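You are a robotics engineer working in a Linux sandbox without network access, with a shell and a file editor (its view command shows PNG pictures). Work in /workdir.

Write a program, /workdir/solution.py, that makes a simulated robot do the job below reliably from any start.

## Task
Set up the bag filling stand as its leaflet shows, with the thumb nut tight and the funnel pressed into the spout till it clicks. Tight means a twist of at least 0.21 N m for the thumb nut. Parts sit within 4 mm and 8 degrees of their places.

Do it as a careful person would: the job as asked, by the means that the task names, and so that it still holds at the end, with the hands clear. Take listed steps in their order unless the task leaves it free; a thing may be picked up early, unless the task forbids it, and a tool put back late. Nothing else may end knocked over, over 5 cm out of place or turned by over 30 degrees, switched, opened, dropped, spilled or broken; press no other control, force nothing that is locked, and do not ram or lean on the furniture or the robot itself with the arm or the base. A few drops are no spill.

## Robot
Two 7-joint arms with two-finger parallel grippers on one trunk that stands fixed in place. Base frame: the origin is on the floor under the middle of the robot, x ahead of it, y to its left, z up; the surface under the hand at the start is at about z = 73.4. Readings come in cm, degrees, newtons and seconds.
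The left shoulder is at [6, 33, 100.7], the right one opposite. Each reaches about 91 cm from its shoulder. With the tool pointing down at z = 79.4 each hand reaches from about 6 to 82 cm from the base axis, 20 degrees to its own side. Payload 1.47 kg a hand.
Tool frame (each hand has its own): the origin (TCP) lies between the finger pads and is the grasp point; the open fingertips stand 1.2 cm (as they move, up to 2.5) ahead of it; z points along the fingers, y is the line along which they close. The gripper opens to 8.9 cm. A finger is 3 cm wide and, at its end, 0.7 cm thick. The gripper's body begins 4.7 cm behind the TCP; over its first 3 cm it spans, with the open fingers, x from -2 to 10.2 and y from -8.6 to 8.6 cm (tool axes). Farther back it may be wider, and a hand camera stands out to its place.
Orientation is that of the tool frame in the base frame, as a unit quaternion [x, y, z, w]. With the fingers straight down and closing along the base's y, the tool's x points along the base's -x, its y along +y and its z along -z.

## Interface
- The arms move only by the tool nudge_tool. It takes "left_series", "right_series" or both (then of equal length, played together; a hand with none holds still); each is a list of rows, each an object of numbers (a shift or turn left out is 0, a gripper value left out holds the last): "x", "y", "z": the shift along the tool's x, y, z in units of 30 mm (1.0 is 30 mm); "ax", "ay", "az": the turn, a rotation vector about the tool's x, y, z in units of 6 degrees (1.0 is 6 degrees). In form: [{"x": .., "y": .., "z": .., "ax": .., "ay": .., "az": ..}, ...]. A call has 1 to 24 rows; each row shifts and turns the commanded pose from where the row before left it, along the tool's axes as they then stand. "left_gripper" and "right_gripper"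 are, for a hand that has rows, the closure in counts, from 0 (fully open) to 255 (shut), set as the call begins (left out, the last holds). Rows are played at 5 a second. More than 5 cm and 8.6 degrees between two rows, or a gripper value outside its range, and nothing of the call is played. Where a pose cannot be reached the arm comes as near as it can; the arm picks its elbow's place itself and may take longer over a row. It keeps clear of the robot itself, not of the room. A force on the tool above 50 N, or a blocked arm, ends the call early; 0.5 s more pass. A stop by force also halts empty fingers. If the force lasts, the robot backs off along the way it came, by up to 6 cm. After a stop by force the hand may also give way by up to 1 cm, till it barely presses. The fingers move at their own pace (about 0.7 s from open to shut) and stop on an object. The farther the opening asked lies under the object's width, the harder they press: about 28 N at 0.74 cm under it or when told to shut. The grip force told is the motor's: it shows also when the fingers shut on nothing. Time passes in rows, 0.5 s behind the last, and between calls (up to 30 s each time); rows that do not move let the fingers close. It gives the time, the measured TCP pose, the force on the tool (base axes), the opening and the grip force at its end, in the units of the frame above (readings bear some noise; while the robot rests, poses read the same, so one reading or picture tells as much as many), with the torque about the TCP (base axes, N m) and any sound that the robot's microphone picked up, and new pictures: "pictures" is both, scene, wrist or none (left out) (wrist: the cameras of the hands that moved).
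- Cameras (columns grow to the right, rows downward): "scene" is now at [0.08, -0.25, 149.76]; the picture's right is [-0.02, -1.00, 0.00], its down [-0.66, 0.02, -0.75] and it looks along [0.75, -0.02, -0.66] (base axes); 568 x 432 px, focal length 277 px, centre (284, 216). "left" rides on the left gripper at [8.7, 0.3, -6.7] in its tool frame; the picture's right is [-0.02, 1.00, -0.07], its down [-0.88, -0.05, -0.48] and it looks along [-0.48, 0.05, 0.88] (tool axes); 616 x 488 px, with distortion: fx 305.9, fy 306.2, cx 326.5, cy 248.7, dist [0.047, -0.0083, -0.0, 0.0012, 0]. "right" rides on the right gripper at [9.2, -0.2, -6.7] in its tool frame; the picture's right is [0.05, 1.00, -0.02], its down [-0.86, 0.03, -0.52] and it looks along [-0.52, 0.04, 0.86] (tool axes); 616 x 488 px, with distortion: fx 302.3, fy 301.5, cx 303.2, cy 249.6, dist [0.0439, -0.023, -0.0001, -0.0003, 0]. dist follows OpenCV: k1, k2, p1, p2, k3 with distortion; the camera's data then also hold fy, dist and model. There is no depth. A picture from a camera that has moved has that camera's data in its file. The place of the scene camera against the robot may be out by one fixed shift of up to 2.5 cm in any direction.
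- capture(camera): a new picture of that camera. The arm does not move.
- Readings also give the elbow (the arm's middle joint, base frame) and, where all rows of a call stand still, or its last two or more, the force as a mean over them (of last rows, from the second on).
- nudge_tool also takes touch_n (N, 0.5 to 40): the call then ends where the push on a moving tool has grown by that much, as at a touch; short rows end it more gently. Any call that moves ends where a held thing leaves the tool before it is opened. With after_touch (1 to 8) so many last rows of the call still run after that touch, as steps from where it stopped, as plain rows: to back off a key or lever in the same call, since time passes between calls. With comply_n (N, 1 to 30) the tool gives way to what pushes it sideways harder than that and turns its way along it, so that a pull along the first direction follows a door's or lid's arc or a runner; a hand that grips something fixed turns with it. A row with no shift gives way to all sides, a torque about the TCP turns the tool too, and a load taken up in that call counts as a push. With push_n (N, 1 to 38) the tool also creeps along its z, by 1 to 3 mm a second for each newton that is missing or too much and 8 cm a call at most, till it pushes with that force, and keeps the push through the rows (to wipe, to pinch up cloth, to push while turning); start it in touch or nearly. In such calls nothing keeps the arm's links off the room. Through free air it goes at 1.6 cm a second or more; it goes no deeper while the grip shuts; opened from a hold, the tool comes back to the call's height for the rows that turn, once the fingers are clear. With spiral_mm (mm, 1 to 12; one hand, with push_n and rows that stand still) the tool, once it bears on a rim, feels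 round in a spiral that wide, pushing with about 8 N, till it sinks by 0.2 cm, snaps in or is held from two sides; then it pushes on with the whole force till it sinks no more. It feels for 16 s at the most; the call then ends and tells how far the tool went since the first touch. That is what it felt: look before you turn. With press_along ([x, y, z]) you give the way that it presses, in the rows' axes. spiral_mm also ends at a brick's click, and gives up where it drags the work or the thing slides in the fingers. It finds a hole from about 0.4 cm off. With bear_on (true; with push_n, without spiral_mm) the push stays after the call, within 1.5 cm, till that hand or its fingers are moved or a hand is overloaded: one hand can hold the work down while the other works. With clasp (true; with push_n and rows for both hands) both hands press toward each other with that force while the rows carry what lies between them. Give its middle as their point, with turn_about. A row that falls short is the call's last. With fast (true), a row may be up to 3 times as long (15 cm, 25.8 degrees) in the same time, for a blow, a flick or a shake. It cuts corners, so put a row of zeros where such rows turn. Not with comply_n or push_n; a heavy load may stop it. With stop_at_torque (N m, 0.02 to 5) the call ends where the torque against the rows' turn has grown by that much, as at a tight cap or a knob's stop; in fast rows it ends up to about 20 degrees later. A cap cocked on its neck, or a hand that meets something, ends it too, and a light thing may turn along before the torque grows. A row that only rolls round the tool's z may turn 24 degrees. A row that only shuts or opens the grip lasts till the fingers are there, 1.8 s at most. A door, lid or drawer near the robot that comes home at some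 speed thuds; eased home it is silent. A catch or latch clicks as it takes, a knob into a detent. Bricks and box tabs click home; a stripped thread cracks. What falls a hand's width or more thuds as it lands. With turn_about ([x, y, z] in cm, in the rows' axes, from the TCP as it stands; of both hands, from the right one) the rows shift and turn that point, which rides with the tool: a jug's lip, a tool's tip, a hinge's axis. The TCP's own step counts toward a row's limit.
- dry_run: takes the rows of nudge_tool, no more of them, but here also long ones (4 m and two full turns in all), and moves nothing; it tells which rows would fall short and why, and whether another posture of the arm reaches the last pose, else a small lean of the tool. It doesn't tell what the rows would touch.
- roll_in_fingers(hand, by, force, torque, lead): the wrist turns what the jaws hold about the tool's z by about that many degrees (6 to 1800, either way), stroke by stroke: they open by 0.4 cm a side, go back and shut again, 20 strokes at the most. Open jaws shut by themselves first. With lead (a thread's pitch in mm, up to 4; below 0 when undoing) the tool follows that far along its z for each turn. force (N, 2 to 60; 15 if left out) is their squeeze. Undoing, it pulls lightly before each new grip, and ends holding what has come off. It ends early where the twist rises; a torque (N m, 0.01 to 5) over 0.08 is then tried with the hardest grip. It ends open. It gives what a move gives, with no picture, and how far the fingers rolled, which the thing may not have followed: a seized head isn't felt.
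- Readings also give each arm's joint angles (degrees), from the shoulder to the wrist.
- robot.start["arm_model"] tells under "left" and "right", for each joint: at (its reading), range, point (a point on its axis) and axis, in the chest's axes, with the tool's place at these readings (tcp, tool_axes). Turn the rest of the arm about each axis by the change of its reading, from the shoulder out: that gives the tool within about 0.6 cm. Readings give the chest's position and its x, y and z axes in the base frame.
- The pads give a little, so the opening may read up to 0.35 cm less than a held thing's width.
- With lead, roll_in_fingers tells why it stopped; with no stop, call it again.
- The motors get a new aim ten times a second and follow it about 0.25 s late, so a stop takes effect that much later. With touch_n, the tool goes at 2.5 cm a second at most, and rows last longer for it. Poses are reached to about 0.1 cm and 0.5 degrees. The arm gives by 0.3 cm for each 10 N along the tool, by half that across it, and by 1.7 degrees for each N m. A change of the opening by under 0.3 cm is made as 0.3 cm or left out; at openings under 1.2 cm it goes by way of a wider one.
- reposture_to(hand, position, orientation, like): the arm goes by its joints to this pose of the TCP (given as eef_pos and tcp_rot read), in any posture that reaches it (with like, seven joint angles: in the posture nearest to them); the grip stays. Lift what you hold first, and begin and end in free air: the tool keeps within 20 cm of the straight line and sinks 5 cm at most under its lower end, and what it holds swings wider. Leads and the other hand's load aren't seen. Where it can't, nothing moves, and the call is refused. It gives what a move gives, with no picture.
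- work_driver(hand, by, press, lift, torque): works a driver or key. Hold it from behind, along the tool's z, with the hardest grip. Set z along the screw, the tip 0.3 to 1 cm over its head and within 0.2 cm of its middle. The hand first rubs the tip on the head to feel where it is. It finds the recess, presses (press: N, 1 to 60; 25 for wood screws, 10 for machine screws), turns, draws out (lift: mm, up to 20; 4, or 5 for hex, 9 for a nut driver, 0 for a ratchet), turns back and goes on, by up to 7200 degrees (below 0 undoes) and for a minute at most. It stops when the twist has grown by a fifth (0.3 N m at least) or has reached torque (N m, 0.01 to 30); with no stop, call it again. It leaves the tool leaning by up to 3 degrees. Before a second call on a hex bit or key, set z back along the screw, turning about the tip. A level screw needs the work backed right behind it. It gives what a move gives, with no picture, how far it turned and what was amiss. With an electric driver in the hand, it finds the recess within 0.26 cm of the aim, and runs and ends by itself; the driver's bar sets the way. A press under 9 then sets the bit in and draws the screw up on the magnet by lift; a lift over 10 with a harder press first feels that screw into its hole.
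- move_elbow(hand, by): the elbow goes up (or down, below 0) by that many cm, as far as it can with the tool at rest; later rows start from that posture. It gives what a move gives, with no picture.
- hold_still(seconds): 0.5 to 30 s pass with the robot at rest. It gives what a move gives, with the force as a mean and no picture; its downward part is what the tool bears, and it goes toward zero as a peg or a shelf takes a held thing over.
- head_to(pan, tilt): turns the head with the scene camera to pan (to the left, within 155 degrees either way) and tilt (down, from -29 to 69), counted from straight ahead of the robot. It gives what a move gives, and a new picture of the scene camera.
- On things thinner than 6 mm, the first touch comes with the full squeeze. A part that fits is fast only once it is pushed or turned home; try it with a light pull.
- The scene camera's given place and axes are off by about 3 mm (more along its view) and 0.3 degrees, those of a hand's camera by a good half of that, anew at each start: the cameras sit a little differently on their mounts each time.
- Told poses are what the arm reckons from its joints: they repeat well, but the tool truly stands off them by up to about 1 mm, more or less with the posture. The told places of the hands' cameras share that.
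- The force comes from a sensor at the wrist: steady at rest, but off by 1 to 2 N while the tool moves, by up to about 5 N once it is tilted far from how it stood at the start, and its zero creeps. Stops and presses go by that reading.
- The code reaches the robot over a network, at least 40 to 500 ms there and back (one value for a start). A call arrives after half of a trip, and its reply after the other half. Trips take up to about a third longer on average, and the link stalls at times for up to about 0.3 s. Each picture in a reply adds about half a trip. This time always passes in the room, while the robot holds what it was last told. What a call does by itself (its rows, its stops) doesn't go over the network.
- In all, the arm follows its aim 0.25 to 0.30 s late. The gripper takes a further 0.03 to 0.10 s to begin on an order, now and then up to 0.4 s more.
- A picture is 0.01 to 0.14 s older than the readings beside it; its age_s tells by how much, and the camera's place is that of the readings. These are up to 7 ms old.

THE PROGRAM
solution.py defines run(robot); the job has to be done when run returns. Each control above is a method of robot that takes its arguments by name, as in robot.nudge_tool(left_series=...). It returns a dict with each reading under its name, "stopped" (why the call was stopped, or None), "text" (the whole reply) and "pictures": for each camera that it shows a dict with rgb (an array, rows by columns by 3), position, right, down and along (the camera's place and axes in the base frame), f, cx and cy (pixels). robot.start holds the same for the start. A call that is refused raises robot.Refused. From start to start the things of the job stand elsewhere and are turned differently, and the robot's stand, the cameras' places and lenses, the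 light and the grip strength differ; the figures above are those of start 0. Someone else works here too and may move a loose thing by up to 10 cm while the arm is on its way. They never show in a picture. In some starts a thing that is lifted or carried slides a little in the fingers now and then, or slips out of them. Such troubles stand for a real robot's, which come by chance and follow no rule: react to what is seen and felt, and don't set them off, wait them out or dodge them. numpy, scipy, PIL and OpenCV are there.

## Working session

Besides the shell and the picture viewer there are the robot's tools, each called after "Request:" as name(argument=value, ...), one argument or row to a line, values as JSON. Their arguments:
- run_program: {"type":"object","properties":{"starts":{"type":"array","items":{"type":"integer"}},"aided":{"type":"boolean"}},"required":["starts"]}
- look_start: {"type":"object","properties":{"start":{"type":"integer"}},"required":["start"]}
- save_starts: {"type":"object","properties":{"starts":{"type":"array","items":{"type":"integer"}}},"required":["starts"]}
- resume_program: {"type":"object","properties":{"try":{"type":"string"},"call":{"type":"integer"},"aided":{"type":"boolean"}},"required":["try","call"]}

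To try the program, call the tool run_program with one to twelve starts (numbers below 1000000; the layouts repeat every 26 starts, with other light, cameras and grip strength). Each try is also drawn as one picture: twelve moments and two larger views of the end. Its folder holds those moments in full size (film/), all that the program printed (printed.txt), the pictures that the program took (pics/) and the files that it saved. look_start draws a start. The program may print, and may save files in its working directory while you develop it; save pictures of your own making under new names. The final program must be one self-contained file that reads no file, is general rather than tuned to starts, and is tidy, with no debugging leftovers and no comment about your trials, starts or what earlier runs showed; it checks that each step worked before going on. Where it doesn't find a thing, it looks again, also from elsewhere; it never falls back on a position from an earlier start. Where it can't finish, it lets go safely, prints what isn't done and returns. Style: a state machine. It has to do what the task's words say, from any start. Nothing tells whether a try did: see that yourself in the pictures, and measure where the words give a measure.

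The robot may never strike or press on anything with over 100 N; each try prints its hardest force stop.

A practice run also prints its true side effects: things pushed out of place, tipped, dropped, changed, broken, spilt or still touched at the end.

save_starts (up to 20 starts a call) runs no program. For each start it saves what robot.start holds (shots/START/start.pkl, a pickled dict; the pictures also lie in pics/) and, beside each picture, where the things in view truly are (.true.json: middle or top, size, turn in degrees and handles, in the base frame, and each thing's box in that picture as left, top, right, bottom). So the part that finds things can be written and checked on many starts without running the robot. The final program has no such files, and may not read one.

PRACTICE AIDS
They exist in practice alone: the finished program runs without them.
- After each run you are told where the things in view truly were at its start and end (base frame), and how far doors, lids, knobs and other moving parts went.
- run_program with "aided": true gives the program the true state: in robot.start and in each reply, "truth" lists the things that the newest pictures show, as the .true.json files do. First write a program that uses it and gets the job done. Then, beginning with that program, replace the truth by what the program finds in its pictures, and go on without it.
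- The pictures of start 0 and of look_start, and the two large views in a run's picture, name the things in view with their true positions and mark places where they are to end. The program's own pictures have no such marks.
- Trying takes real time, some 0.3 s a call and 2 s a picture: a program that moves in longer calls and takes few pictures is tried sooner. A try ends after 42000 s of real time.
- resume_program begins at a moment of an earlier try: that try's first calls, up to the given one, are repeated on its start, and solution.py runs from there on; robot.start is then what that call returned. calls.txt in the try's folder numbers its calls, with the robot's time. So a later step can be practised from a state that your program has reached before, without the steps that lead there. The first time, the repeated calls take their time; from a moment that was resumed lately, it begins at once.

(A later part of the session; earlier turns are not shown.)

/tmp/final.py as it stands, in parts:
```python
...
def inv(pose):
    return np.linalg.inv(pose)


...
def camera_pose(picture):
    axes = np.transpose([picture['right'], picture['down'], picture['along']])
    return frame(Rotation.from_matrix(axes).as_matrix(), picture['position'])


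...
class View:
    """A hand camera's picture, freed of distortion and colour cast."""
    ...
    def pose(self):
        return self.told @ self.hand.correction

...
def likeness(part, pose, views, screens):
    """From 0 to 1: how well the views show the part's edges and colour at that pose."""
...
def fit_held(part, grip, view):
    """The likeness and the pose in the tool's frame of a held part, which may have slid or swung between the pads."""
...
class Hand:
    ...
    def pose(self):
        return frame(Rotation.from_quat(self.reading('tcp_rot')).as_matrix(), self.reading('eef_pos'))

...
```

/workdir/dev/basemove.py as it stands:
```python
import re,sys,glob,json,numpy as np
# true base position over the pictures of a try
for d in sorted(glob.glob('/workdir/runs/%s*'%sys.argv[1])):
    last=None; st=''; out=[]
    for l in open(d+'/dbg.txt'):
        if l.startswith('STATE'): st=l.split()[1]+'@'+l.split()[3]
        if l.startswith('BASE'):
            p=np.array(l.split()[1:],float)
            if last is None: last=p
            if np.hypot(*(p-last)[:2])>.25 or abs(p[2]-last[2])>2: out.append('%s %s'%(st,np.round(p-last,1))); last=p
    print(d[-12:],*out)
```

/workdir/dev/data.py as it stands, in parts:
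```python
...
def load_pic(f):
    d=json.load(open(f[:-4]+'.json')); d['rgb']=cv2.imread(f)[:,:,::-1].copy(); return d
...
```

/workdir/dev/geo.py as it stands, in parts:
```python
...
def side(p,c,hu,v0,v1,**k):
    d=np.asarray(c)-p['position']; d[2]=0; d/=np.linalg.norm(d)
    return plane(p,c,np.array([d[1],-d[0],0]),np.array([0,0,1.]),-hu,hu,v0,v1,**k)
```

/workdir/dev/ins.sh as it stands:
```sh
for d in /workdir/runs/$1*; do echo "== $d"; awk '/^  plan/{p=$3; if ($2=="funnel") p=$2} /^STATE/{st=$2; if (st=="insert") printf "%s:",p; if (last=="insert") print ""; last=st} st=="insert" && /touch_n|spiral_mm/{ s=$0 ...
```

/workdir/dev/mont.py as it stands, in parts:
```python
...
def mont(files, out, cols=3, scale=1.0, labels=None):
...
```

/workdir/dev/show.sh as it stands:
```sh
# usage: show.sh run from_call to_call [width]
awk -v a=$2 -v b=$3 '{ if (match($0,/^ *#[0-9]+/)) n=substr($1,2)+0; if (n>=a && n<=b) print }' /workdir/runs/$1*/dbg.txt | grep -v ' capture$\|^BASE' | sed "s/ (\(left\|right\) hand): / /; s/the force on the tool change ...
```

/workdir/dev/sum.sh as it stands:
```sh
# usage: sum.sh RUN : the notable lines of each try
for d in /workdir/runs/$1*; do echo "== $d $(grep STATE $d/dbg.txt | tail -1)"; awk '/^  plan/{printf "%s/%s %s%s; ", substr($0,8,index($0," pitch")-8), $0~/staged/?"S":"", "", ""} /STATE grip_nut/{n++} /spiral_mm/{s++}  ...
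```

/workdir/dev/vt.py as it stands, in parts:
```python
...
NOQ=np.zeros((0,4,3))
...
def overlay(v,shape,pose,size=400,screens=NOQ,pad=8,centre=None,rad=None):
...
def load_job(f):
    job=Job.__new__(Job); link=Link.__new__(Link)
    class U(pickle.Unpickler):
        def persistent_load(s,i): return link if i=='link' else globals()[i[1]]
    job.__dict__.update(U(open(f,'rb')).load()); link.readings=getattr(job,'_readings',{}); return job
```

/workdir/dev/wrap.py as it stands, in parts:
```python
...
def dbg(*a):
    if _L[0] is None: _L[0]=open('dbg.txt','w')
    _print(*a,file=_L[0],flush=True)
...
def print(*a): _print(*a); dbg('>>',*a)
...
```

Request:
run_program(
  starts=[6,7,8,9,10,11,12,28],
  aided=true,
)

```text
start 6: the program ran to its end; ended at 373 s after 174 calls; force stops 0; side effects: none; picture: runs/020_start6/film.png
truly, at the start (base frame, cm): spill dish middle [80.1, 4.1, 73.5], turned -70.0 degrees; spacer sleeve middle [67.1, -6.8, 78.7], turned -83.0 degrees; ring arm middle [63.1, 7.6, 73.0], turned 169.0 degrees; bag spout middle [55.4, -31.0, 75.4], turned -57.0 degrees; thumb nut middle [74.9, -33.8, 72.9], turned -145.0 degrees; filling funnel middle [50.3, -12.4, 76.1], turned -158.0 degrees; funnel rest middle [64.1, -37.5, 73.7], turned -75.0 degrees; filling stand base middle [66.1, -20.3, 80.8], turned -127.0 degrees; burnt bar middle [50.1, -55.2, 73.8], turned -65.0 degrees; bar rest middle [50.1, -55.2, 72.8], turned -65.0 degrees; terminal nut middle [64.0, -63.4, 79.8], turned -101.0 degrees; filling stand leaflet middle [90.4, -26.5, 84.5], turned -101.0 degrees
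truly, at the end (base frame, cm): spill dish middle [64.2, -19.2, 75.1], turned -159.0 degrees; spacer sleeve middle [67.1, -6.8, 78.7], turned -83.0 degrees; ring arm middle [63.1, 7.6, 73.0], turned 169.0 degrees; bag spout middle [55.4, -31.0, 75.4], turned -57.0 degrees; thumb nut middle [74.9, -33.8, 72.9], turned -145.0 degrees; filling funnel middle [50.3, -12.4, 76.1], turned -158.0 degrees; burnt bar middle [50.1, -55.2, 73.8], turned -65.0 degrees; bar rest middle [50.1, -55.2, 72.8], turned -65.0 degrees; terminal nut middle [64.0, -63.4, 79.8], turned -101.0 degrees; new bar middle [62.2, -72.5, 78.6], turned -101.0 degrees; terminal nut middle [60.4, -81.6, 79.8], turned -101.0 degrees; scrap tray middle [44.7, -85.3, 73.3], turned -82.0 degrees; bag sealer middle [61.3, -75.7, 77.6], turned -101.0 degrees
truly, parts that move: sealer press arm turns from 0 (shut) to 100 (open) degrees: 100 at the start, 100 to 100 on the way, 100 at the end
The stand base is found.
Setback: the spill dish is not in its place.
Setback: the spill dish does not go home.
Setback: the spill dish is not in its place.
Setback: neither hand can take the spill dish as it lies.
Setback: neither hand can take the spill dish as it lies.
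Setback: neither hand can take the spill dish as it lies.
Setback: neither hand can take the spill dish as it lies.
Setback: neither hand can take the spill dish as it lies.
Setback: neither hand can take the spill dish as it lies.
Not done: the spill dish is not in its place; the spacer sleeve is not in its place; the ring arm is not in its place; the thumb nut is not in its place; the bag spout is not in its place; the funnel is not in its place; the thumb nut is not tight; the funnel has not clicked.

start 7: the program ran to its end; ended at 628 s after 384 calls; force stops 0; side effects: none; picture: runs/020_start7/film.png
truly, at the start (base frame, cm): spill dish middle [63.9, 15.3, 73.8], turned -14.0 degrees; spacer sleeve middle [52.0, -4.9, 79.0], turned -125.0 degrees; ring arm middle [49.5, -22.5, 73.4], turned 173.0 degrees; bag spout middle [71.6, 5.0, 75.7], turned -80.0 degrees; thumb nut middle [45.5, -10.8, 73.3], turned -26.0 degrees; filling funnel middle [67.4, -28.5, 76.4], turned 11.0 degrees; burnt bar middle [52.7, -44.1, 74.4], turned -125.0 degrees; bar rest middle [52.7, -44.1, 73.2], turned -125.0 degrees; terminal nut middle [66.0, -49.0, 81.4], turned -90.0 degrees; filling stand base middle [66.3, -9.7, 81.0], turned -51.0 degrees
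truly, at the end (base frame, cm): spill dish middle [64.6, -11.2, 75.1], turned -96.0 degrees; spacer sleeve middle [70.7, -6.1, 80.2], turned -118.0 degrees; ring arm middle [67.2, -8.9, 87.4], turned -51.0 degrees; bag spout middle [64.5, -11.1, 86.5], turned -89.0 degrees; thumb nut middle [70.6, -6.1, 88.8], turned 143.0 degrees; filling funnel middle [64.5, -11.1, 92.1], turned 4.0 degrees; burnt bar middle [52.7, -44.1, 74.4], turned -125.0 degrees; bar rest middle [52.7, -44.1, 73.2], turned -125.0 degrees; terminal nut middle [66.0, -49.0, 81.4], turned -90.0 degrees; new bar middle [66.0, -59.7, 80.0], turned -90.0 degrees; sealer press arm middle [66.0, -81.5, 100.2], turned to 100.0 degrees (shut 0.0, open 100.0); terminal nut middle [66.0, -70.4, 81.4], turned -90.0 degrees; bag sealer middle [65.7, -63.6, 78.8], turned -90.0 degrees; scrap tray middle [52.5, -80.7, 73.7], turned -83.0 degrees
truly, parts that move: sealer press arm turns from 0 (shut) to 100 (open) degrees: 100 at the start, 100 to 100 on the way, 100 at the end
The stand base is found.
Setback: the spill dish is not in the fingers as it was.
Setback: the spill dish is not in the fingers as it was.
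The spill dish is in its place.
The spacer sleeve is in its place.
The ring arm is in its place.
Setback: the fingers did not close on the thumb nut.
The thumb nut is in its place.
The thumb nut is tight at 0.33 N m.
The bag spout is in its place.
The funnel is in its place.
The funnel has clicked into the spout.
The bag filling stand is set up.

start 8: the program ran to its end; ended at 856 s after 501 calls; force stops 0; side effects: none; picture: runs/020_start8/film.png
truly, at the start (base frame, cm): spill dish middle [70.2, 34.3, 74.1], turned 27.0 degrees; spacer sleeve middle [64.2, 26.4, 79.5], turned -58.0 degrees; ring arm middle [57.3, 9.4, 73.6], turned 38.0 degrees; bag spout middle [59.7, 36.3, 76.1], turned -51.0 degrees; thumb nut middle [42.0, 17.5, 73.6], turned 139.0 degrees; filling funnel middle [72.4, -4.3, 76.8], turned 34.0 degrees; funnel rest middle [69.3, 1.2, 74.3], turned -116.0 degrees; burnt bar middle [58.3, -23.0, 74.5], turned -73.0 degrees; bar rest middle [58.3, -23.0, 73.4], turned -73.0 degrees; filling stand base middle [69.2, 16.9, 81.6], turned -64.0 degrees
truly, at the end (base frame, cm): spill dish middle [67.0, 16.1, 75.4], turned -18.0 degrees; spacer sleeve middle [74.1, 20.2, 80.7], turned -44.0 degrees; ring arm middle [70.1, 18.0, 88.2], turned -62.0 degrees; bag spout middle [66.9, 16.3, 87.3], turned -52.0 degrees; thumb nut middle [74.2, 20.2, 89.7], turned -41.0 degrees; filling funnel middle [66.9, 16.3, 93.1], turned 61.0 degrees; scrap tray middle [64.8, -56.3, 73.9], turned -30.0 degrees
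truly, parts that move: sealer press arm turns from 0 (shut) to 100 (open) degrees: 100 at the start, 100 to 100 on the way, 100 at the end
The stand base is found.
The spill dish is in its place.
The spacer sleeve is in its place.
Setback: the ring arm is not in its place.
The ring arm is in its place.
The thumb nut is in its place.
Setback: the thumb nut binds without clamping the ring arm.
The thumb nut is tight at 0.40 N m.
The bag spout is in its place.
The funnel is in its place.
The funnel has clicked into the spout.
The bag filling stand is set up.

start 9: the program ran to its end; ended at 644 s after 385 calls; force stops 0; side effects: none; picture: runs/020_start9/film.png
truly, at the start (base frame, cm): spill dish middle [65.0, 5.6, 74.8], turned -74.0 degrees; spacer sleeve middle [73.5, -5.3, 80.2], turned -99.0 degrees; ring arm middle [64.5, -9.8, 74.4], turned 89.0 degrees; bag spout middle [54.6, 1.2, 76.8], turned 18.0 degrees; thumb nut middle [54.9, -19.0, 74.3], turned 27.0 degrees; filling funnel middle [62.4, -40.0, 77.5], turned -84.0 degrees; burnt bar middle [51.0, -52.7, 75.2], turned -90.0 degrees; filling stand base middle [69.1, -23.7, 82.3], turned -103.0 degrees; terminal nut middle [61.1, -59.7, 81.9], turned -101.0 degrees; bar rest middle [51.0, -52.7, 74.1], turned -90.0 degrees; funnel rest middle [67.3, -48.2, 75.0], turned -104.0 degrees; filling stand leaflet middle [89.4, -31.9, 86.7], turned -105.0 degrees; new bar middle [59.1, -69.7, 80.6], turned -101.0 degrees
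truly, at the end (base frame, cm): spill dish middle [67.2, -23.8, 76.1], turned -147.0 degrees; spacer sleeve middle [74.8, -26.1, 81.4], turned -146.0 degrees; ring arm middle [70.4, -24.8, 88.8], turned -104.0 degrees; bag spout middle [67.0, -24.0, 87.9], turned -1.0 degrees; thumb nut middle [74.9, -26.0, 90.3], turned -75.0 degrees; filling funnel middle [67.0, -24.0, 93.7], turned -54.0 degrees; burnt bar middle [51.0, -52.7, 75.2], turned -90.0 degrees; bar rest middle [51.0, -52.7, 74.1], turned -90.0 degrees; terminal nut middle [61.1, -59.7, 81.9], turned -101.0 degrees; new bar middle [59.1, -69.7, 80.6], turned -101.0 degrees; terminal nut middle [57.1, -79.7, 81.9], turned -101.0 degrees; bag sealer middle [58.1, -73.3, 79.5], turned -101.0 degrees; scrap tray middle [42.7, -86.9, 74.7], turned -103.0 degrees
truly, parts that move: sealer press arm turns from 0 (shut) to 100 (open) degrees: 100 at the start, 100 to 100 on the way, 100 at the end
The stand base is found.
The spill dish is in its place.
The spacer sleeve is in its place.
The ring arm is in its place.
The thumb nut is in its place.
The thumb nut is tight at 0.37 N m.
The bag spout is in its place.
The funnel is in its place.
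The funnel has clicked into the spout.
The bag filling stand is set up.

start 10: the program ran to its end; ended at 670 s after 353 calls; force stops 0; side effects: none; picture: runs/020_start10/film.png
truly, at the start (base frame, cm): spill dish middle [72.3, 17.8, 74.4], turned -62.0 degrees; spacer sleeve middle [66.9, 6.5, 79.6], turned -139.0 degrees; ring arm middle [48.7, -21.3, 73.9], turned 44.0 degrees; bag spout middle [38.6, 4.1, 76.3], turned -35.0 degrees; thumb nut middle [37.7, -2.5, 73.9], turned 133.0 degrees; filling funnel middle [40.7, -10.1, 77.0], turned 84.0 degrees; funnel rest middle [63.9, -26.8, 74.6], turned 130.0 degrees; burnt bar middle [49.7, -51.5, 74.8], turned -138.0 degrees
truly, at the end (base frame, cm): spill dish middle [63.8, -6.0, 75.6], turned 4.0 degrees; spacer sleeve middle [71.7, -7.3, 80.9], turned -166.0 degrees; ring arm middle [67.2, -6.7, 88.1], turned -99.0 degrees; bag spout middle [63.8, -6.2, 87.2], turned -54.0 degrees; thumb nut middle [71.7, -7.4, 89.6], turned 114.0 degrees; filling funnel middle [63.8, -6.2, 92.9], turned 102.0 degrees; burnt bar middle [49.7, -51.5, 74.8], turned -138.0 degrees; bar rest middle [49.7, -51.5, 73.8], turned -138.0 degrees; sealer press arm middle [64.6, -79.2, 97.9], turned to 100.0 degrees (shut 0.0, open 100.0); new bar middle [65.6, -59.7, 79.8], turned -93.0 degrees; terminal nut middle [66.1, -50.0, 81.0], turned -93.0 degrees; scrap tray middle [49.2, -78.5, 74.3], turned -47.0 degrees; terminal nut middle [65.1, -69.3, 81.0], turned -93.0 degrees; bag sealer middle [65.1, -63.1, 78.8], turned -93.0 degrees
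truly, parts that move: sealer press arm turns from 0 (shut) to 100 (open) degrees: 100 at the start, 100 to 100 on the way, 100 at the end
The stand base is found.
The spill dish is in its place.
The spacer sleeve is in its place.
The ring arm is in its place.
The thumb nut is in its place.
The thumb nut is tight at 0.33 N m.
The bag spout is in its place.
The funnel is in its place.
The funnel has clicked into the spout.
The bag filling stand is set up.

start 11: the program ran to its end; ended at 676 s after 388 calls; force stops 0; side effects: none; picture: runs/020_start11/film.png
truly, at the start (base frame, cm): 
truly, at the end (base frame, cm): spill dish middle [66.0, -14.6, 76.4], turned 102.0 degrees; spacer sleeve middle [73.5, -12.7, 81.6], turned -146.0 degrees; ring arm middle [69.2, -13.8, 88.9], turned -76.0 degrees; bag spout middle [65.8, -14.7, 88.0], turned 171.0 degrees; thumb nut middle [73.6, -12.6, 90.4], turned 112.0 degrees; filling funnel middle [65.8, -14.7, 93.7], turned -71.0 degrees; burnt bar middle [47.6, -60.5, 75.7], turned -128.0 degrees; bar rest middle [47.6, -60.5, 74.5], turned -128.0 degrees; sealer press arm middle [57.7, -83.3, 99.5], turned to 100.0 degrees (shut 0.0, open 100.0); new bar middle [62.7, -63.7, 80.8], turned -104.0 degrees; terminal nut middle [60.2, -73.4, 82.0], turned -104.0 degrees; terminal nut middle [65.1, -54.1, 82.0], turned -104.0 degrees; bag sealer middle [61.5, -67.1, 79.7], turned -104.0 degrees; scrap tray middle [46.2, -82.6, 75.0], turned -98.0 degrees
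truly, parts that move: sealer press arm turns from 0 (shut) to 100 (open) degrees: 100 at the start, 100 to 100 on the way, 100 at the end
The stand base is found.
The spill dish is in its place.
The spacer sleeve is in its place.
The ring arm is in its place.
The thumb nut is in its place.
The thumb nut is tight at 0.38 N m.
The bag spout is in its place.
The funnel is in its place.
The funnel has clicked into the spout.
The bag filling stand is set up.

start 12: the program ran to its end; ended at 680 s after 384 calls; force stops 0; side effects: none; picture: runs/020_start12/film.png
truly, at the start (base frame, cm): spill dish middle [76.4, 3.4, 75.0], turned -14.0 degrees; spacer sleeve middle [64.7, -2.0, 80.1], turned -107.0 degrees; ring arm middle [52.4, 2.2, 74.6], turned -104.0 degrees; bag spout middle [58.4, 9.2, 76.9], turned 177.0 degrees; thumb nut middle [49.4, -7.0, 74.5], turned -105.0 degrees; filling funnel middle [44.5, -24.0, 77.6], turned -168.0 degrees; funnel rest middle [62.7, -33.5, 75.2], turned -85.0 degrees; filling stand base middle [69.1, -12.2, 82.1], turned -58.0 degrees; burnt bar middle [47.0, -47.4, 75.5], turned -102.0 degrees; bar rest middle [47.0, -47.4, 74.4], turned -102.0 degrees; terminal nut middle [60.5, -51.1, 81.9], turned -101.0 degrees
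truly, at the end (base frame, cm): spill dish middle [67.4, -13.1, 76.3], turned 31.0 degrees; spacer sleeve middle [74.2, -9.5, 81.3], turned -107.0 degrees; ring arm middle [70.3, -11.6, 88.4], turned -62.0 degrees; bag spout middle [67.3, -13.2, 87.5], turned 129.0 degrees; filling funnel middle [67.3, -13.2, 93.0], turned 142.0 degrees; sealer press arm middle [54.8, -80.6, 99.3], turned to 100.0 degrees (shut 0.0, open 100.0); burnt bar middle [47.0, -47.4, 75.5], turned -102.0 degrees; bar rest middle [47.0, -47.4, 74.4], turned -102.0 degrees; new bar middle [58.6, -60.9, 80.7], turned -101.0 degrees; terminal nut middle [56.7, -70.6, 81.9], turned -101.0 degrees; terminal nut middle [60.5, -51.1, 81.9], turned -101.0 degrees; bag sealer middle [57.6, -64.3, 79.6], turned -101.0 degrees; scrap tray middle [45.1, -79.3, 74.9], turned -99.0 degrees
truly, parts that move: sealer press arm turns from 0 (shut) to 100 (open) degrees: 100 at the start, 100 to 100 on the way, 100 at the end
The stand base is found.
The spill dish is in its place.
The spacer sleeve is in its place.
The ring arm is in its place.
The thumb nut is in its place.
The thumb nut is tight at 0.37 N m.
The bag spout is in its place.
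The funnel is in its place.
The funnel has clicked into the spout.
The bag filling stand is set up.

start 28: the program ran to its end; ended at 549 s after 301 calls; force stops 0; side effects: none; picture: runs/020_start28/film.png
truly, at the start (base frame, cm): spill dish middle [66.8, 24.8, 73.5], turned 57.0 degrees; spacer sleeve middle [68.8, 9.1, 78.7], turned -110.0 degrees; ring arm middle [43.9, 24.1, 73.0], turned 81.0 degrees; bag spout middle [53.3, 8.2, 75.4], turned 65.0 degrees; thumb nut middle [42.3, -13.4, 73.0], turned -16.0 degrees; filling funnel middle [38.0, -6.0, 76.1], turned -175.0 degrees; filling stand base middle [59.5, -1.6, 80.7], turned -51.0 degrees; filling stand leaflet middle [87.1, 4.5, 84.7], turned -95.0 degrees
truly, at the end (base frame, cm): spill dish middle [57.6, -2.6, 74.7], turned 80.0 degrees; spacer sleeve middle [63.9, 2.1, 79.9], turned -89.0 degrees; ring arm middle [60.4, -0.5, 87.1], turned -54.0 degrees; bag spout middle [57.6, -2.6, 86.2], turned -38.0 degrees; thumb nut middle [64.0, 2.2, 88.6], turned 83.0 degrees; filling funnel middle [57.6, -2.6, 91.9], turned -158.0 degrees; sealer press arm middle [62.0, -72.2, 99.1], turned to 100.0 degrees (shut 0.0, open 100.0); terminal nut middle [61.7, -61.4, 80.8], turned -88.0 degrees; scrap tray middle [45.9, -72.4, 73.3], turned -59.0 degrees; new bar middle [61.5, -50.9, 79.5], turned -89.0 degrees; terminal nut middle [61.2, -40.5, 80.8], turned -88.0 degrees; bag sealer middle [61.3, -54.7, 78.3], turned -89.0 degrees; burnt bar middle [49.3, -36.2, 73.9], turned -81.0 degrees; bar rest middle [49.3, -36.2, 72.8], turned -81.0 degrees
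truly, parts that move: sealer press arm turns from 0 (shut) to 100 (open) degrees: 100 at the start, 100 to 100 on the way, 100 at the end
The stand base is found.
The spill dish is in its place.
The spacer sleeve is in its place.
The ring arm is in its place.
The thumb nut is in its place.
The thumb nut is tight at 0.35 N m.
The bag spout is in its place.
The funnel is in its place.
The funnel has clicked into the spout.
The bag filling stand is set up.
```

```bash
cd /workdir; sh dev/sum.sh 020; python3 dev/basemove.py 020; sh dev/ins.sh 020
```

```text
== /workdir/runs/020_start10 STATE check_stand call 348 real 1046
dish 3.5 L/ ; sleeve 2.5 R/ ; ring arm 2.9 R/ ; nut 4.5 R/ ; spout 2.4 R/ ; funnel 0.0 R/ ; 
 strokes 21 spirals 3  340:'snap'}
236:  locate False funnel like 0.22 funnel err [0.   0.06 0.  ] tilt 0.0/0 0.8s
== /workdir/runs/020_start11 STATE check_stand call 383 real 1049
dish 3.4 L/ ; sleeve 2.4 R/ ; ring arm 2.3 R/ ; nut 2.5 R/ ; spout 2.7 R/ ; funnel 0.0 R/ ; 
 strokes 26 spirals 2  376:'snap'}
== /workdir/runs/020_start12 STATE check_stand call 379 real 1056
dish 3.8 L/ ; sleeve 2.6 R/ ; ring arm 8.4 R/ ; nut 3.0 R/ ; spout 2.6 R/ ; funnel 0.0 R/ ; 
 strokes 23 spirals   372:'snap'}
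== /workdir/runs/020_start28 STATE check_stand call 296 real 894
dish 3.3 L/ ; sleeve 1.6 L/ ; ring arm 2.3 L/ ; nut 3.1 R/ ; spout 2.4 R/ ; funnel 0.0 R/ ; 
 strokes 11 spirals 1  288:'snap'}
== /workdir/runs/020_start6 STATE choose call 171 real 633
dish 3.9 L/ ; spill dish 6.0 R/ ; spill dish 3.3 R/ ; spill dish 4.9 R/ ; 
 strokes  spirals 4 
175:  seated False spill dish like 0.61 spill dish err [ 0.09 -0.13 -0.16] tilt 3.9/8 0.1s offset [0.23 0.63 0.21]
176:>> Setback: the spill dish is not in its place.
301:>> Setback: the spill dish does not go home.
385:  seated False spill dish like 0.60 spill dish err [-0.07  0.02  0.15] tilt 3.0/7 0.1s offset [-0.11 -0.34  0.42]
386:>> Setback: the spill dish is not in its place.
401:>> Setback: neither hand can take the spill dish as it lies.
408:>> Setback: neither hand can take the spill dish as it lies.
415:>> Setback: neither hand can take the spill dish as it lies.
== /workdir/runs/020_start7 STATE check_stand call 379 real 960
dish 3.4 R/ ; spill dish 3.4 R/ ; sleeve 2.4 R/ ; ring arm 2.1 R/ ; nut 2.3 R/ ; thumb nut 2.3 R/ ; thumb nut 2.3 R/ ; spout 3.5 L/ ; funnel 0.0 R/ ; 
 strokes 21 spirals 3  371:'snap'}
116:>> Setback: the spill dish is not in the fingers as it was.
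129:>> Setback: the spill dish is not in the fingers as it was.
361:>> Setback: the fingers did not close on the thumb nut.
== /workdir/runs/020_start8 STATE check_stand call 496 real 1352
dish 3.6 L/ ; spill dish 3.6 L/ ; sleeve 2.5 L/ ; ring arm 2.9 L/ ; ring arm 3.2 L/ ; nut 2.7 L/ ; spout 2.3 L/ ; funnel 1.2 L/ ; 
 strokes 17 spirals   488:'snap'}
289:  seated False ring arm like 0.64 ring arm err [-0.02 -0.02  0.23] tilt 5.9/6 yaw -63.9/-64.0 0.1s offset [0.03 0.03 0.32]
290:>> Setback: the ring arm is not in its place.
1029:>> Setback: the thumb nut binds without clamping the ring arm.
== /workdir/runs/020_start9 STATE check_stand call 380 real 1025
dish 3.3 R/ ; sleeve 2.4 R/ ; ring arm 0.4 R/S ; ring arm 2.1 R/ ; nut 2.2 R/ ; spout 2.3 R/ ; funnel 0.0 R/ ; 
 strokes 20 spirals 3  372:'snap'}
/020_start10 tighten_nut@263 [ 0.1 -0.3  1. ]
/020_start11
/020_start12 turn_nut@201 [ 0.2  0.1 -3. ]
/020_start28 insert@125 [ 0.   0.4 -3. ]
s/020_start6
s/020_start7
s/020_start8 turn_nut@254 [0.  0.3 2. ]
s/020_start9 insert@78 [ 0.2 -0.7 -3. ]
== /workdir/runs/020_start10
dish: T 77.61;sleeve:  96.44 T 94.32 T 88.59 SP 87.14[0.02 -0.02 0.02]}sank;arm: T 90.29;nut: T 93.1 T 93.09 SP 92.58[0.04 -0.08 -0.54]}sank;spout:  91.32;funnel: T 97.86 T 97.79 SP 97.65[-0.05 0.06 -0.08]};
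== /workdir/runs/020_start11
dish: T 79.27  79.2 SP 78.56[-0.22 -0.26 -0.65]}sank;sleeve: T 102.16  95.11  88.16  88.16;arm: T 92.46  91.35;nut: T 94.16 T 94.17 SP 93.63[-0.24 -0.13 -0.56]}sank;spout: T 92.62;funnel: T 98.82;
== /workdir/runs/020_start12
dish:  78.56;sleeve:  96.66 T 91.22  87.61;arm: T 90.85;nut:  92.88;spout: T 91.77;funnel: T 97.95;
== /workdir/runs/020_start28
dish: T 76.89;sleeve:  96.15 T 90.07  86.56;arm: T 89.33;nut: T 92.12 T 92.12 SP 91.63[0.06 0.12 -0.52]}sank;spout: T 90.51;funnel: T 96.88;
== /workdir/runs/020_start6
dish: T 77.9  77.88;dish: T 77.42 T 77.42 SP 77.37[0.0 0.13 -0.03]}sank T 77.35 SP 77.37[-0.14 -0.24 0.01]}sank T 77.38 SP 77.39[-0.18 -0.1 0.01]} T 77.37 SP 77.32[-0.08 0.15 -0.01]};dish: T 78.12 T 78.07;
== /workdir/runs/020_start7
dish: T 77.8 T 77.8 SP 77.14[-0.3 -0.24 -0.65]}sank;sleeve:  95.68  88.62 T 86.48;arm: T 90.81 T 90.76 SP 89.65[-0.09 -0.07 -1.24]}sank;nut: T 92.36 T 92.37 SP 91.77[-0.11 -0.12 -0.61]}sank;spout: T 91.12;funnel: T 96.98 T 96.95;
== /workdir/runs/020_start8
dish: T 77.53;sleeve:  97.0 T 91.56  87.09;arm: T 90.49;arm: T 90.47;nut: T 92.82;spout: T 91.6;funnel: T 98.33;
== /workdir/runs/020_start9
dish: T 78.18;sleeve:  97.64 T 95.12 T 90.11 SP 87.86[-0.07 -1.02 -0.02]};arm: T 91.17;nut: T 93.94 T 93.95 SP 93.43[-0.12 -0.06 -0.55]}sank;spout: T 92.24;funnel: T 99.96 T 99.76 SP 98.94[-0.13 0.07 -0.81]}sank;
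```

```bash
cd /workdir && sh dev/show.sh 020_start6 50 140 170 | grep -v 'track_stand\|STATE\| relax \| travel ' | head -70
```

```text
track True spill dish like 0.66 spill dish err [ 0.11 -0.03  0.12] tilt 0.0/0 0.1s
#52 t129 move l rows6 {'touch_n': 4} [76.97 7.28 75.85] F [0.4 0.0 0.5] T [0.03 0.06 0.01] w 2.61 0.1 
#53 t131 set_opening l rows1 {g: 255} [77.01 7.29 75.92] F [0.26 0.15 0.89] T [-0.02 -0.07 0.02] w 0.61 27.5 
#54 t133 move l rows4 {'touch_n': 8} [77.0 7.24 78.8] F [0.1 0.2 -0.1] T [-0.01 0.01 -0.01] w 0.61 27.4 
held 0.51 d [-0.04  0.01  0.61] [-0.25 -1.7  -0.03] spill dish err [ 0.21 -0.43 -0.19] tilt 1.8/2 0.2s
held 0.54 d [-0.03 -0.    0.02] [0.14 0.38 0.22] spill dish err [-0.14 -0.45 -0.15] tilt 0.6/2 0.2s
#58 t140 move l rows5 {} [63.37 -14.21 78.8] F [-0.1 0.0 0.2] T [0.03 0.01 0.0] w 0.61 27.3 
#59 t141 move l rows1 {} [63.53 -14.22 78.81] F [0.5 0.1 -0.1] T [0.01 0.08 -0.01] w 0.61 27.4 
held 0.54 d [-0.    0.01 -0.  ] [ 0.13 -0.51 -0.04] spill dish err [-0.15 -0.46 -0.25] tilt 1.0/2 0.1s
#61 t142 move l rows1 {} [63.66 -13.98 78.84] F [0.2 0.0 0.1] T [0.02 0.04 -0.01] w 0.61 27.2 
held 0.53 d [-0.01  0.01  0.02] [0.06 0.31 0.01] spill dish err [-0.17 -0.39 -0.25] tilt 0.6/2 0.1s
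#63 t144 move l rows1 {} [63.58 -13.93 78.97] F [0.2 -0.5 0.0] T [0.08 0.03 0.02] w 0.61 27.1 
#64 t144 move l rows1 {} [63.64 -13.83 78.83] F [0.2 -0.3 0.1] T [0.06 0.03 0.0] w 0.61 27.3 
#65 t147 move l rows6 {'touch_n': 4} [63.65 -13.91 77.9] F [0.2 0.1 0.3] T [-0.01 0.0 0.0] w 0.61 27.4 {'stopped': '6 TOUCH'}
held 0.54 d [-0.01  0.01  0.01] [-0.06  0.06 -0.05] spill dish err [-0.16 -0.42 -0.32] tilt 0.3/2 0.2s
#67 t148 move l rows3 {'touch_n': 8} [63.7 -13.9 77.88] F [-0.9 0.8 6.8] T [-0.03 0.15 -0.01] w 0.61 26.7 
held 0.55 d [-0.01 -0.    0.02] [-0.01  0.43 -0.01] spill dish err [-0.11 -0.43 -0.32] tilt 0.8/1 0.2s
#73 t157 set_opening l rows1 {g: 194} [63.6 -13.81 77.89] F [0.27 -0.08 0.33] T [0.05 0.03 0.01] w 2.09 0.1 
#74 t158 move l rows5 {} [62.44 -12.67 82.57] F [0.2 -0.2 0.1] T [0.05 0.02 0.01] w 2.09 0.0 
seated False spill dish like 0.61 spill dish err [ 0.09 -0.13 -0.16] tilt 3.9/8 0.1s offset [0.23 0.63 0.21]
>> Setback: the spill dish is not in its place.
#78 t164 set_opening l rows1 {g: 0} [58.62 -17.19 87.35] F [0.35 -0.02 0.11] T [-0.01 0.03 -0.01] w 8.87 0.0 
#79 t166 move l rows5 {} [56.14 -17.17 91.65] F [0.3 0.0 0.5] T [0.03 0.07 -0.02] w 8.87 0.0 
plan spill dish 6.0 right pitch 18 yaw/lean 7.445975632995227 [ -9.98 -13.1    0.  ]  2.7s
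track True spill dish like 0.70 spill dish err [-0.    0.03  0.13] tilt 7.2/8 0.0s
track True spill dish like 0.76 spill dish err [-0.01  0.03  0.23] tilt 8.5/8 0.1s
#86 t183 move r rows1 {} [62.5 -13.52 83.11] F [0.3 -0.5 0.7] T [0.07 0.05 0.01] w 2.55 0.0 
#87 t186 move r rows6 {'touch_n': 4} [63.7 -13.95 78.15] F [0.2 0.0 0.2] T [0.0 0.03 0.0] w 2.55 0.0 
#88 t187 move r rows1 {} [63.68 -14.03 78.31] F [0.2 0.3 0.6] T [-0.04 0.04 -0.01] w 2.55 0.0 
#89 t188 set_opening r rows1 {g: 255} [63.68 -14.07 78.4] F [-0.28 -0.18 1.82] T [-0.16 -0.1 -0.04] w 0.64 28.3 
#90 t190 move r rows4 {'touch_n': 8} [63.7 -14.0 81.29] F [0.2 -0.1 0.1] T [0.0 0.05 0.0] w 0.61 27.3 
held 0.55 d [ 0.   -0.02  0.04] [ 1.98 -1.27  0.09] spill dish err [-0.2  -0.11  0.12] tilt 10.0/8 0.1s
held 0.57 d [ 0.04 -0.01  0.04] [ 1.27  0.42 -0.12] spill dish err [-0.16 -0.13  0.25] tilt 1.2/2 0.1s
#94 t195 move r rows4 {} [63.51 -14.09 78.37] F [0.1 -0.1 0.4] T [0.05 0.03 -0.01] w 0.61 27.7 
#95 t196 move r rows1 {} [63.33 -14.11 78.24] F [0.4 0.3 0.1] T [-0.03 0.06 -0.03] w 0.61 27.0 
#96 t197 move r rows1 {} [63.46 -14.18 78.37] F [0.2 0.4 0.4] T [-0.04 0.03 -0.02] w 0.61 26.9 
held 0.55 d [0.   0.   0.01] [ 0.21 -0.22 -0.06] spill dish err [-0.18 -0.07  0.29] tilt 0.3/3 0.1s
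#98 t198 move r rows1 {} [63.39 -14.04 78.25] F [0.2 0.2 -0.2] T [-0.03 0.02 -0.03] w 0.61 27.5 
#99 t199 move r rows1 {} [63.38 -14.17 78.28] F [0.2 0.3 -0.3] T [-0.05 0.0 -0.03] w 0.61 26.9 
#100 t201 move r rows6 {'touch_n': 4} [63.38 -14.17 77.42] F [-0.4 -0.1 1.0] T [0.03 0.02 -0.02] w 0.61 27.5 {'stopped': '6 TOUCH'}
held 0.63 d [-0.02  0.01  0.  ] [-0.08 -0.02  0.09] spill dish err [-0.12 -0.07  0.25] tilt 0.2/3 0.2s
#102 t203 move r rows3 {'touch_n': 8} [63.37 -14.16 77.42] F [-0.3 0.1 0.6] T [-0.01 0.03 -0.02] w 0.61 27.2 {'stopped': '3 TOUCH'}
held 0.63 d [-0.01  0.    0.01] [-0.04  0.04 -0.  ] spill dish err [-0.13 -0.06  0.24] tilt 0.2/3 0.1s
#104 t214 insert r rows3 {'push_n': 8 'spiral_mm': 3} [63.39 -14.0 77.37] F [-0.63 -0.99 7.79] T [0.02 0.02 -0.03] w 0.61 27.2 {'stopped': '3 it sank and bears again or i
#106 t218 move r rows4 {'touch_n': 8} [63.41 -14.03 77.35] F [-0.4 0.0 0.6] T [-0.05 0.02 -0.04] w 0.61 27.1 {'stopped': '4 TOUCH'}
held 0.64 d [ 0.01  0.   -0.01] [-0.44 -0.41 -0.19] spill dish err [-0.11 -0.    0.2 ] tilt 1.5/4 0.1s
#108 t227 insert r rows3 {'push_n': 8 'spiral_mm': 3} [63.28 -14.26 77.37] F [-0.11 -0.99 7.6] T [0.01 -0.02 0.0] w 0.61 27.3 {'stopped': '3 it sank and bears again or is
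#110 t231 move r rows4 {'touch_n': 8} [63.34 -14.22 77.38] F [-0.2 0.0 1.0] T [0.01 0.01 -0.02] w 0.61 27.3 {'stopped': '4 TOUCH'}
held 0.57 d [0.   0.   0.01] [ 0.47 -0.18 -0.  ] spill dish err [-0.17 -0.08  0.24] tilt 1.2/3 0.1s
#112 t248 insert r rows3 {'push_n': 8 'spiral_mm': 3} [63.19 -14.34 77.39] F [0.35 1.08 8.0] T [0.02 -0.08 0.11] w 0.61 27.5 {'the right tool went since the first touch':
#120 t261 move r rows3 {'touch_n': 8} [63.31 -14.32 77.37] F [-0.2 0.3 0.8] T [-0.02 0.02 -0.02] w 0.61 26.8 {'stopped': '3 TOUCH'}
held 0.55 d [-0.01  0.    0.01] [ 0.35 -0.12  0.07] spill dish err [-0.2  -0.08  0.2 ] tilt 0.9/3 0.1s
#122 t278 insert r rows3 {'push_n': 8 'spiral_mm': 3} [63.33 -14.1 77.32] F [-0.08 0.81 8.01] T [-0.16 0.13 -0.05] w 0.61 26.9 {'the right tool went since the first touch
>> Setback: the spill dish does not go home.
held 0.56 d [-0.01 -0.02  0.03] [ 0.07 -2.49 -0.38] spill dish err [-0.03 -0.04  0.35] tilt 2.0/4 0.1s
#130 t292 move r rows1 {} [35.74 4.71 78.98] F [0.5 0.3 -0.1] T [-0.05 0.08 0.0] w 0.55 26.5 
#131 t295 move r rows12 {'touch_n': 4} [35.71 4.79 76.3] F [-0.2 -0.1 1.3] T [-0.04 0.02 0.0] w 0.55 26.9 {'stopped': '11 TOUCH'}
#132 t296 set_opening r rows1 {g: 196} [35.71 4.78 76.29] F [-0.02 0.17 0.51] T [-0.03 0.02 0.0] w 2.09 0.0 
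#133 t298 move r rows6 {} [33.77 4.19 80.82] F [0.2 0.1 0.0] T [-0.03 0.04 0.01] w 2.09 0.1 
track True spill dish like 0.75 spill dish err [-0.1   0.    0.12] tilt 0.0/0 0.1s
plan spill dish 3.3 right pitch 15 yaw/lean 82.9387746129796 [ 1.84 14.89 -0.  ]  1.5s
track True spill dish like 0.74 spill dish err [0.   0.02 0.12] tilt 0.0/0 0.0s
track True spill dish like 0.79 spill dish err [0.   0.03 0.12] tilt 0.0/0 0.0s
#139 t308 move r rows5 {'touch_n': 4} [44.67 2.79 75.72] F [0.2 0.0 0.3] T [0.03 -0.02 0.02] w 2.49 0.1 
#140 t309 move r rows1 {} [44.71 2.79 75.61] F [-0.1 0.2 0.1] T [0.0 -0.05 0.03] w 2.49 0.0 
```

```bash
cd /workdir && sed -n 38,70p dev/vt.py; ls runs/020_start6/ | tr '\n' ' '; ls runs/020_start6/pics | grep png | tr '\n' ' '; cat dev/data.py | head -30; cat dev/mont.py
```

```text
    job=Job.__new__(Job); link=Link.__new__(Link)
    class U(pickle.Unpickler):
        def persistent_load(s,i): return link if i=='link' else globals()[i[1]]
    job.__dict__.update(U(open(f,'rb')).load()); link.readings=getattr(job,'_readings',{}); return job
calls.txt dbg.txt film film.png pics printed.txt solution.py st_044_choose.pkl st_051_take.pkl st_054_carry.pkl st_056_align.pkl st_064_insert.pkl st_074_inspect.pkl st_077_recover.pkl st_079_choose.pkl st_085_take.pkl st_090_carry.pkl st_092_align.pkl st_099_insert.pkl st_127_recover.pkl st_134_choose.pkl st_138_take.pkl st_142_carry.pkl st_144_align.pkl st_149_insert.pkl st_154_inspect.pkl st_157_recover.pkl st_159_choose.pkl st_161_choose.pkl st_161_recover.pkl st_163_choose.pkl st_163_recover.pkl st_165_choose.pkl st_165_recover.pkl st_167_choose.pkl st_167_recover.pkl st_169_choose.pkl st_169_recover.pkl st_171_choose.pkl 000_left.png 000_right.png 000_scene.png 001_left.png 002_right.png 008_right.png 012_right.png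 014_right.png 016_right.png 019_right.png 023_right.png 028_left.png 031_left.png 034_left.png 037_left.png 039_left.png 041_left.png 044_left.png 048_left.png 054_right.png 056_right.png 063_left.png 066_left.png 070_left.png 073_left.png 077_left.png 079_left.png 083_left.png 086_left.png 094_left.png 096_left.png 104_right.png 106_right.png 113_right.png 115_right.png 120_right.png 124_right.png 126_right.png 131_right.png 136_right.png 147_right.png 156_right.png 162_right.png 164_right.png 166_right.png 172_right.png 174_right.png 177_right.png 180_right.png 185_right.png 187_right.png 191_right.png import pickle, cv2, numpy as np, glob
RUNS={0:'011_start0',1:'012_start1',3:'012_start3',6:'012_start6',9:'012_start9',11:'012_start11'}
def load_log(s):
    L=pickle.load(open(f'/workdir/runs/{RUNS[s]}/log.pkl','rb'))
    for e in L: e['pic']['rgb']=cv2.imdecode(e['pic']['rgb'],1)
    return L
import json
def load_pic(f):
    d=json.load(open(f[:-4]+'.json')); d['rgb']=cv2.imread(f)[:,:,::-1].copy(); return d
def load_any(S):
    if S in RUNS: return load_log(S)
    from scipy.spatial.transform import Rotation
    st=pickle.load(open(f'/workdir/shots/{S}/start.pkl','rb')); T={}
    for f in glob.glob(f'/workdir/shots/{S}/pics/*.true.json'): T.update({o['name']:o for o in json.load(open(f))['things']})
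    def cam(p): M=np.eye(4); M[:3,:3]=np.transpose([p['right'],p['down'],p['along']]); M[:3,3]=p['position']; return M
    L=[]
    for f in sorted(glob.glob(f'/workdir/runs/011_start{S}/pics/*t.png')):
        side=f[:-4].split('_')[-1]; t=np.eye(4); t[:3,:3]=Rotation.from_quat(st[side+'_tcp_rot']).as_matrix(); t[:3,3]=st[side+'_eef_pos']
        p=load_pic(f); first='/000_' in f
        L.append(dict(tag='start' if first else 'survey',side=side,pic=p,tool=cam(p)@np.linalg.inv(cam(st['pictures'][side]))@t,opening=8.87 if first else .5,truth=T))
    return L
import sys, cv2, numpy as np
def mont(files, out, cols=3, scale=1.0, labels=None):
    ims=[cv2.imread(f) if isinstance(f,str) else f for f in files]
    h=max(i.shape[0] for i in ims); w=max(i.shape[1] for i in ims)
    rows=(len(ims)+cols-1)//cols
    M=np.zeros((rows*h,cols*w,3),np.uint8)
    for k,i in enumerate(ims):
        r,c=divmod(k,cols); M[r*h:r*h+i.shape[0],c*w:c*w+i.shape[1]]=i
        lab=labels[k] if labels else (files[k][-40:] if isinstance(files[k],str) else '')
        cv2.putText(M,lab,(c*w+3,r*h+14),0,0.45,(0,255,255),1)
    if scale!=1: M=cv2.resize(M,None,fx=scale,fy=scale,interpolation=cv2.INTER_AREA if scale<1 else cv2.INTER_CUBIC)
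    cv2.imwrite(out,M)
if __name__=='__main__':
    mont(sys.argv[4:],sys.argv[1],int(sys.argv[2]),float(sys.argv[3]))
```

```bash
cd /workdir && cat >> dev/vt.py <<'E'
import re
def view_at(run,call):
    """the job as last saved before that capture, and the view"""
    d=glob.glob('/workdir/runs/%s'%run)[0]; txt=open(d+'/dbg.txt').read(); caps=[int(x) for x in re.findall(r'#(\d+) capture',txt)]
    f=[x for x in sorted(glob.glob(d+'/pics/*.png')) if '/000_' not in x][caps.index(call)]
    job=load_job([x for x in sorted(glob.glob(d+'/st_*.pkl')) if int(x.split('st_')[-1][:3])<call][-1]); side=f[:-4].split('_')[-1]; h=job.hands[side=='right']
    w=[float(m[1]) for m in re.findall(r'#(\d+) t\d+ \w+ %s .* w ([\d.]+)'%side[0],txt) if int(m[0])<call][-1]; p=load_pic(f); t=camera_pose(p)@inv(h.mount)
    h.link.readings=dict(h.link.readings,**{side+'_width':w,side+'_eef_pos':t[:3,3],side+'_tcp_rot':Rotation.from_matrix(t[:3,:3]).as_quat()})
    return job,View(h,p)
E
cat > /tmp/t.py <<'E'
exec(open('/workdir/dev/vt.py').read())
ims=[]
for run,call in (('020_start6',55),('019_start0',66)):
    job,v=view_at(run,call); h=v.hand; sc,g=fit_held(h.part,h.grip,v); print(sc,likeness(h.part,h.pose@h.grip,[v],NOQ))
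    ims+=[overlay(v,h.part.shape,h.pose@h.grip,560),overlay(v,h.part.shape,h.pose@g,560)]
mont(ims,'dev/m.png',2)
E
python3 /tmp/t.py
```

```text
0.5053225743947856 0.4158908537850571
0.535156506356237 0.1955854071993793
```

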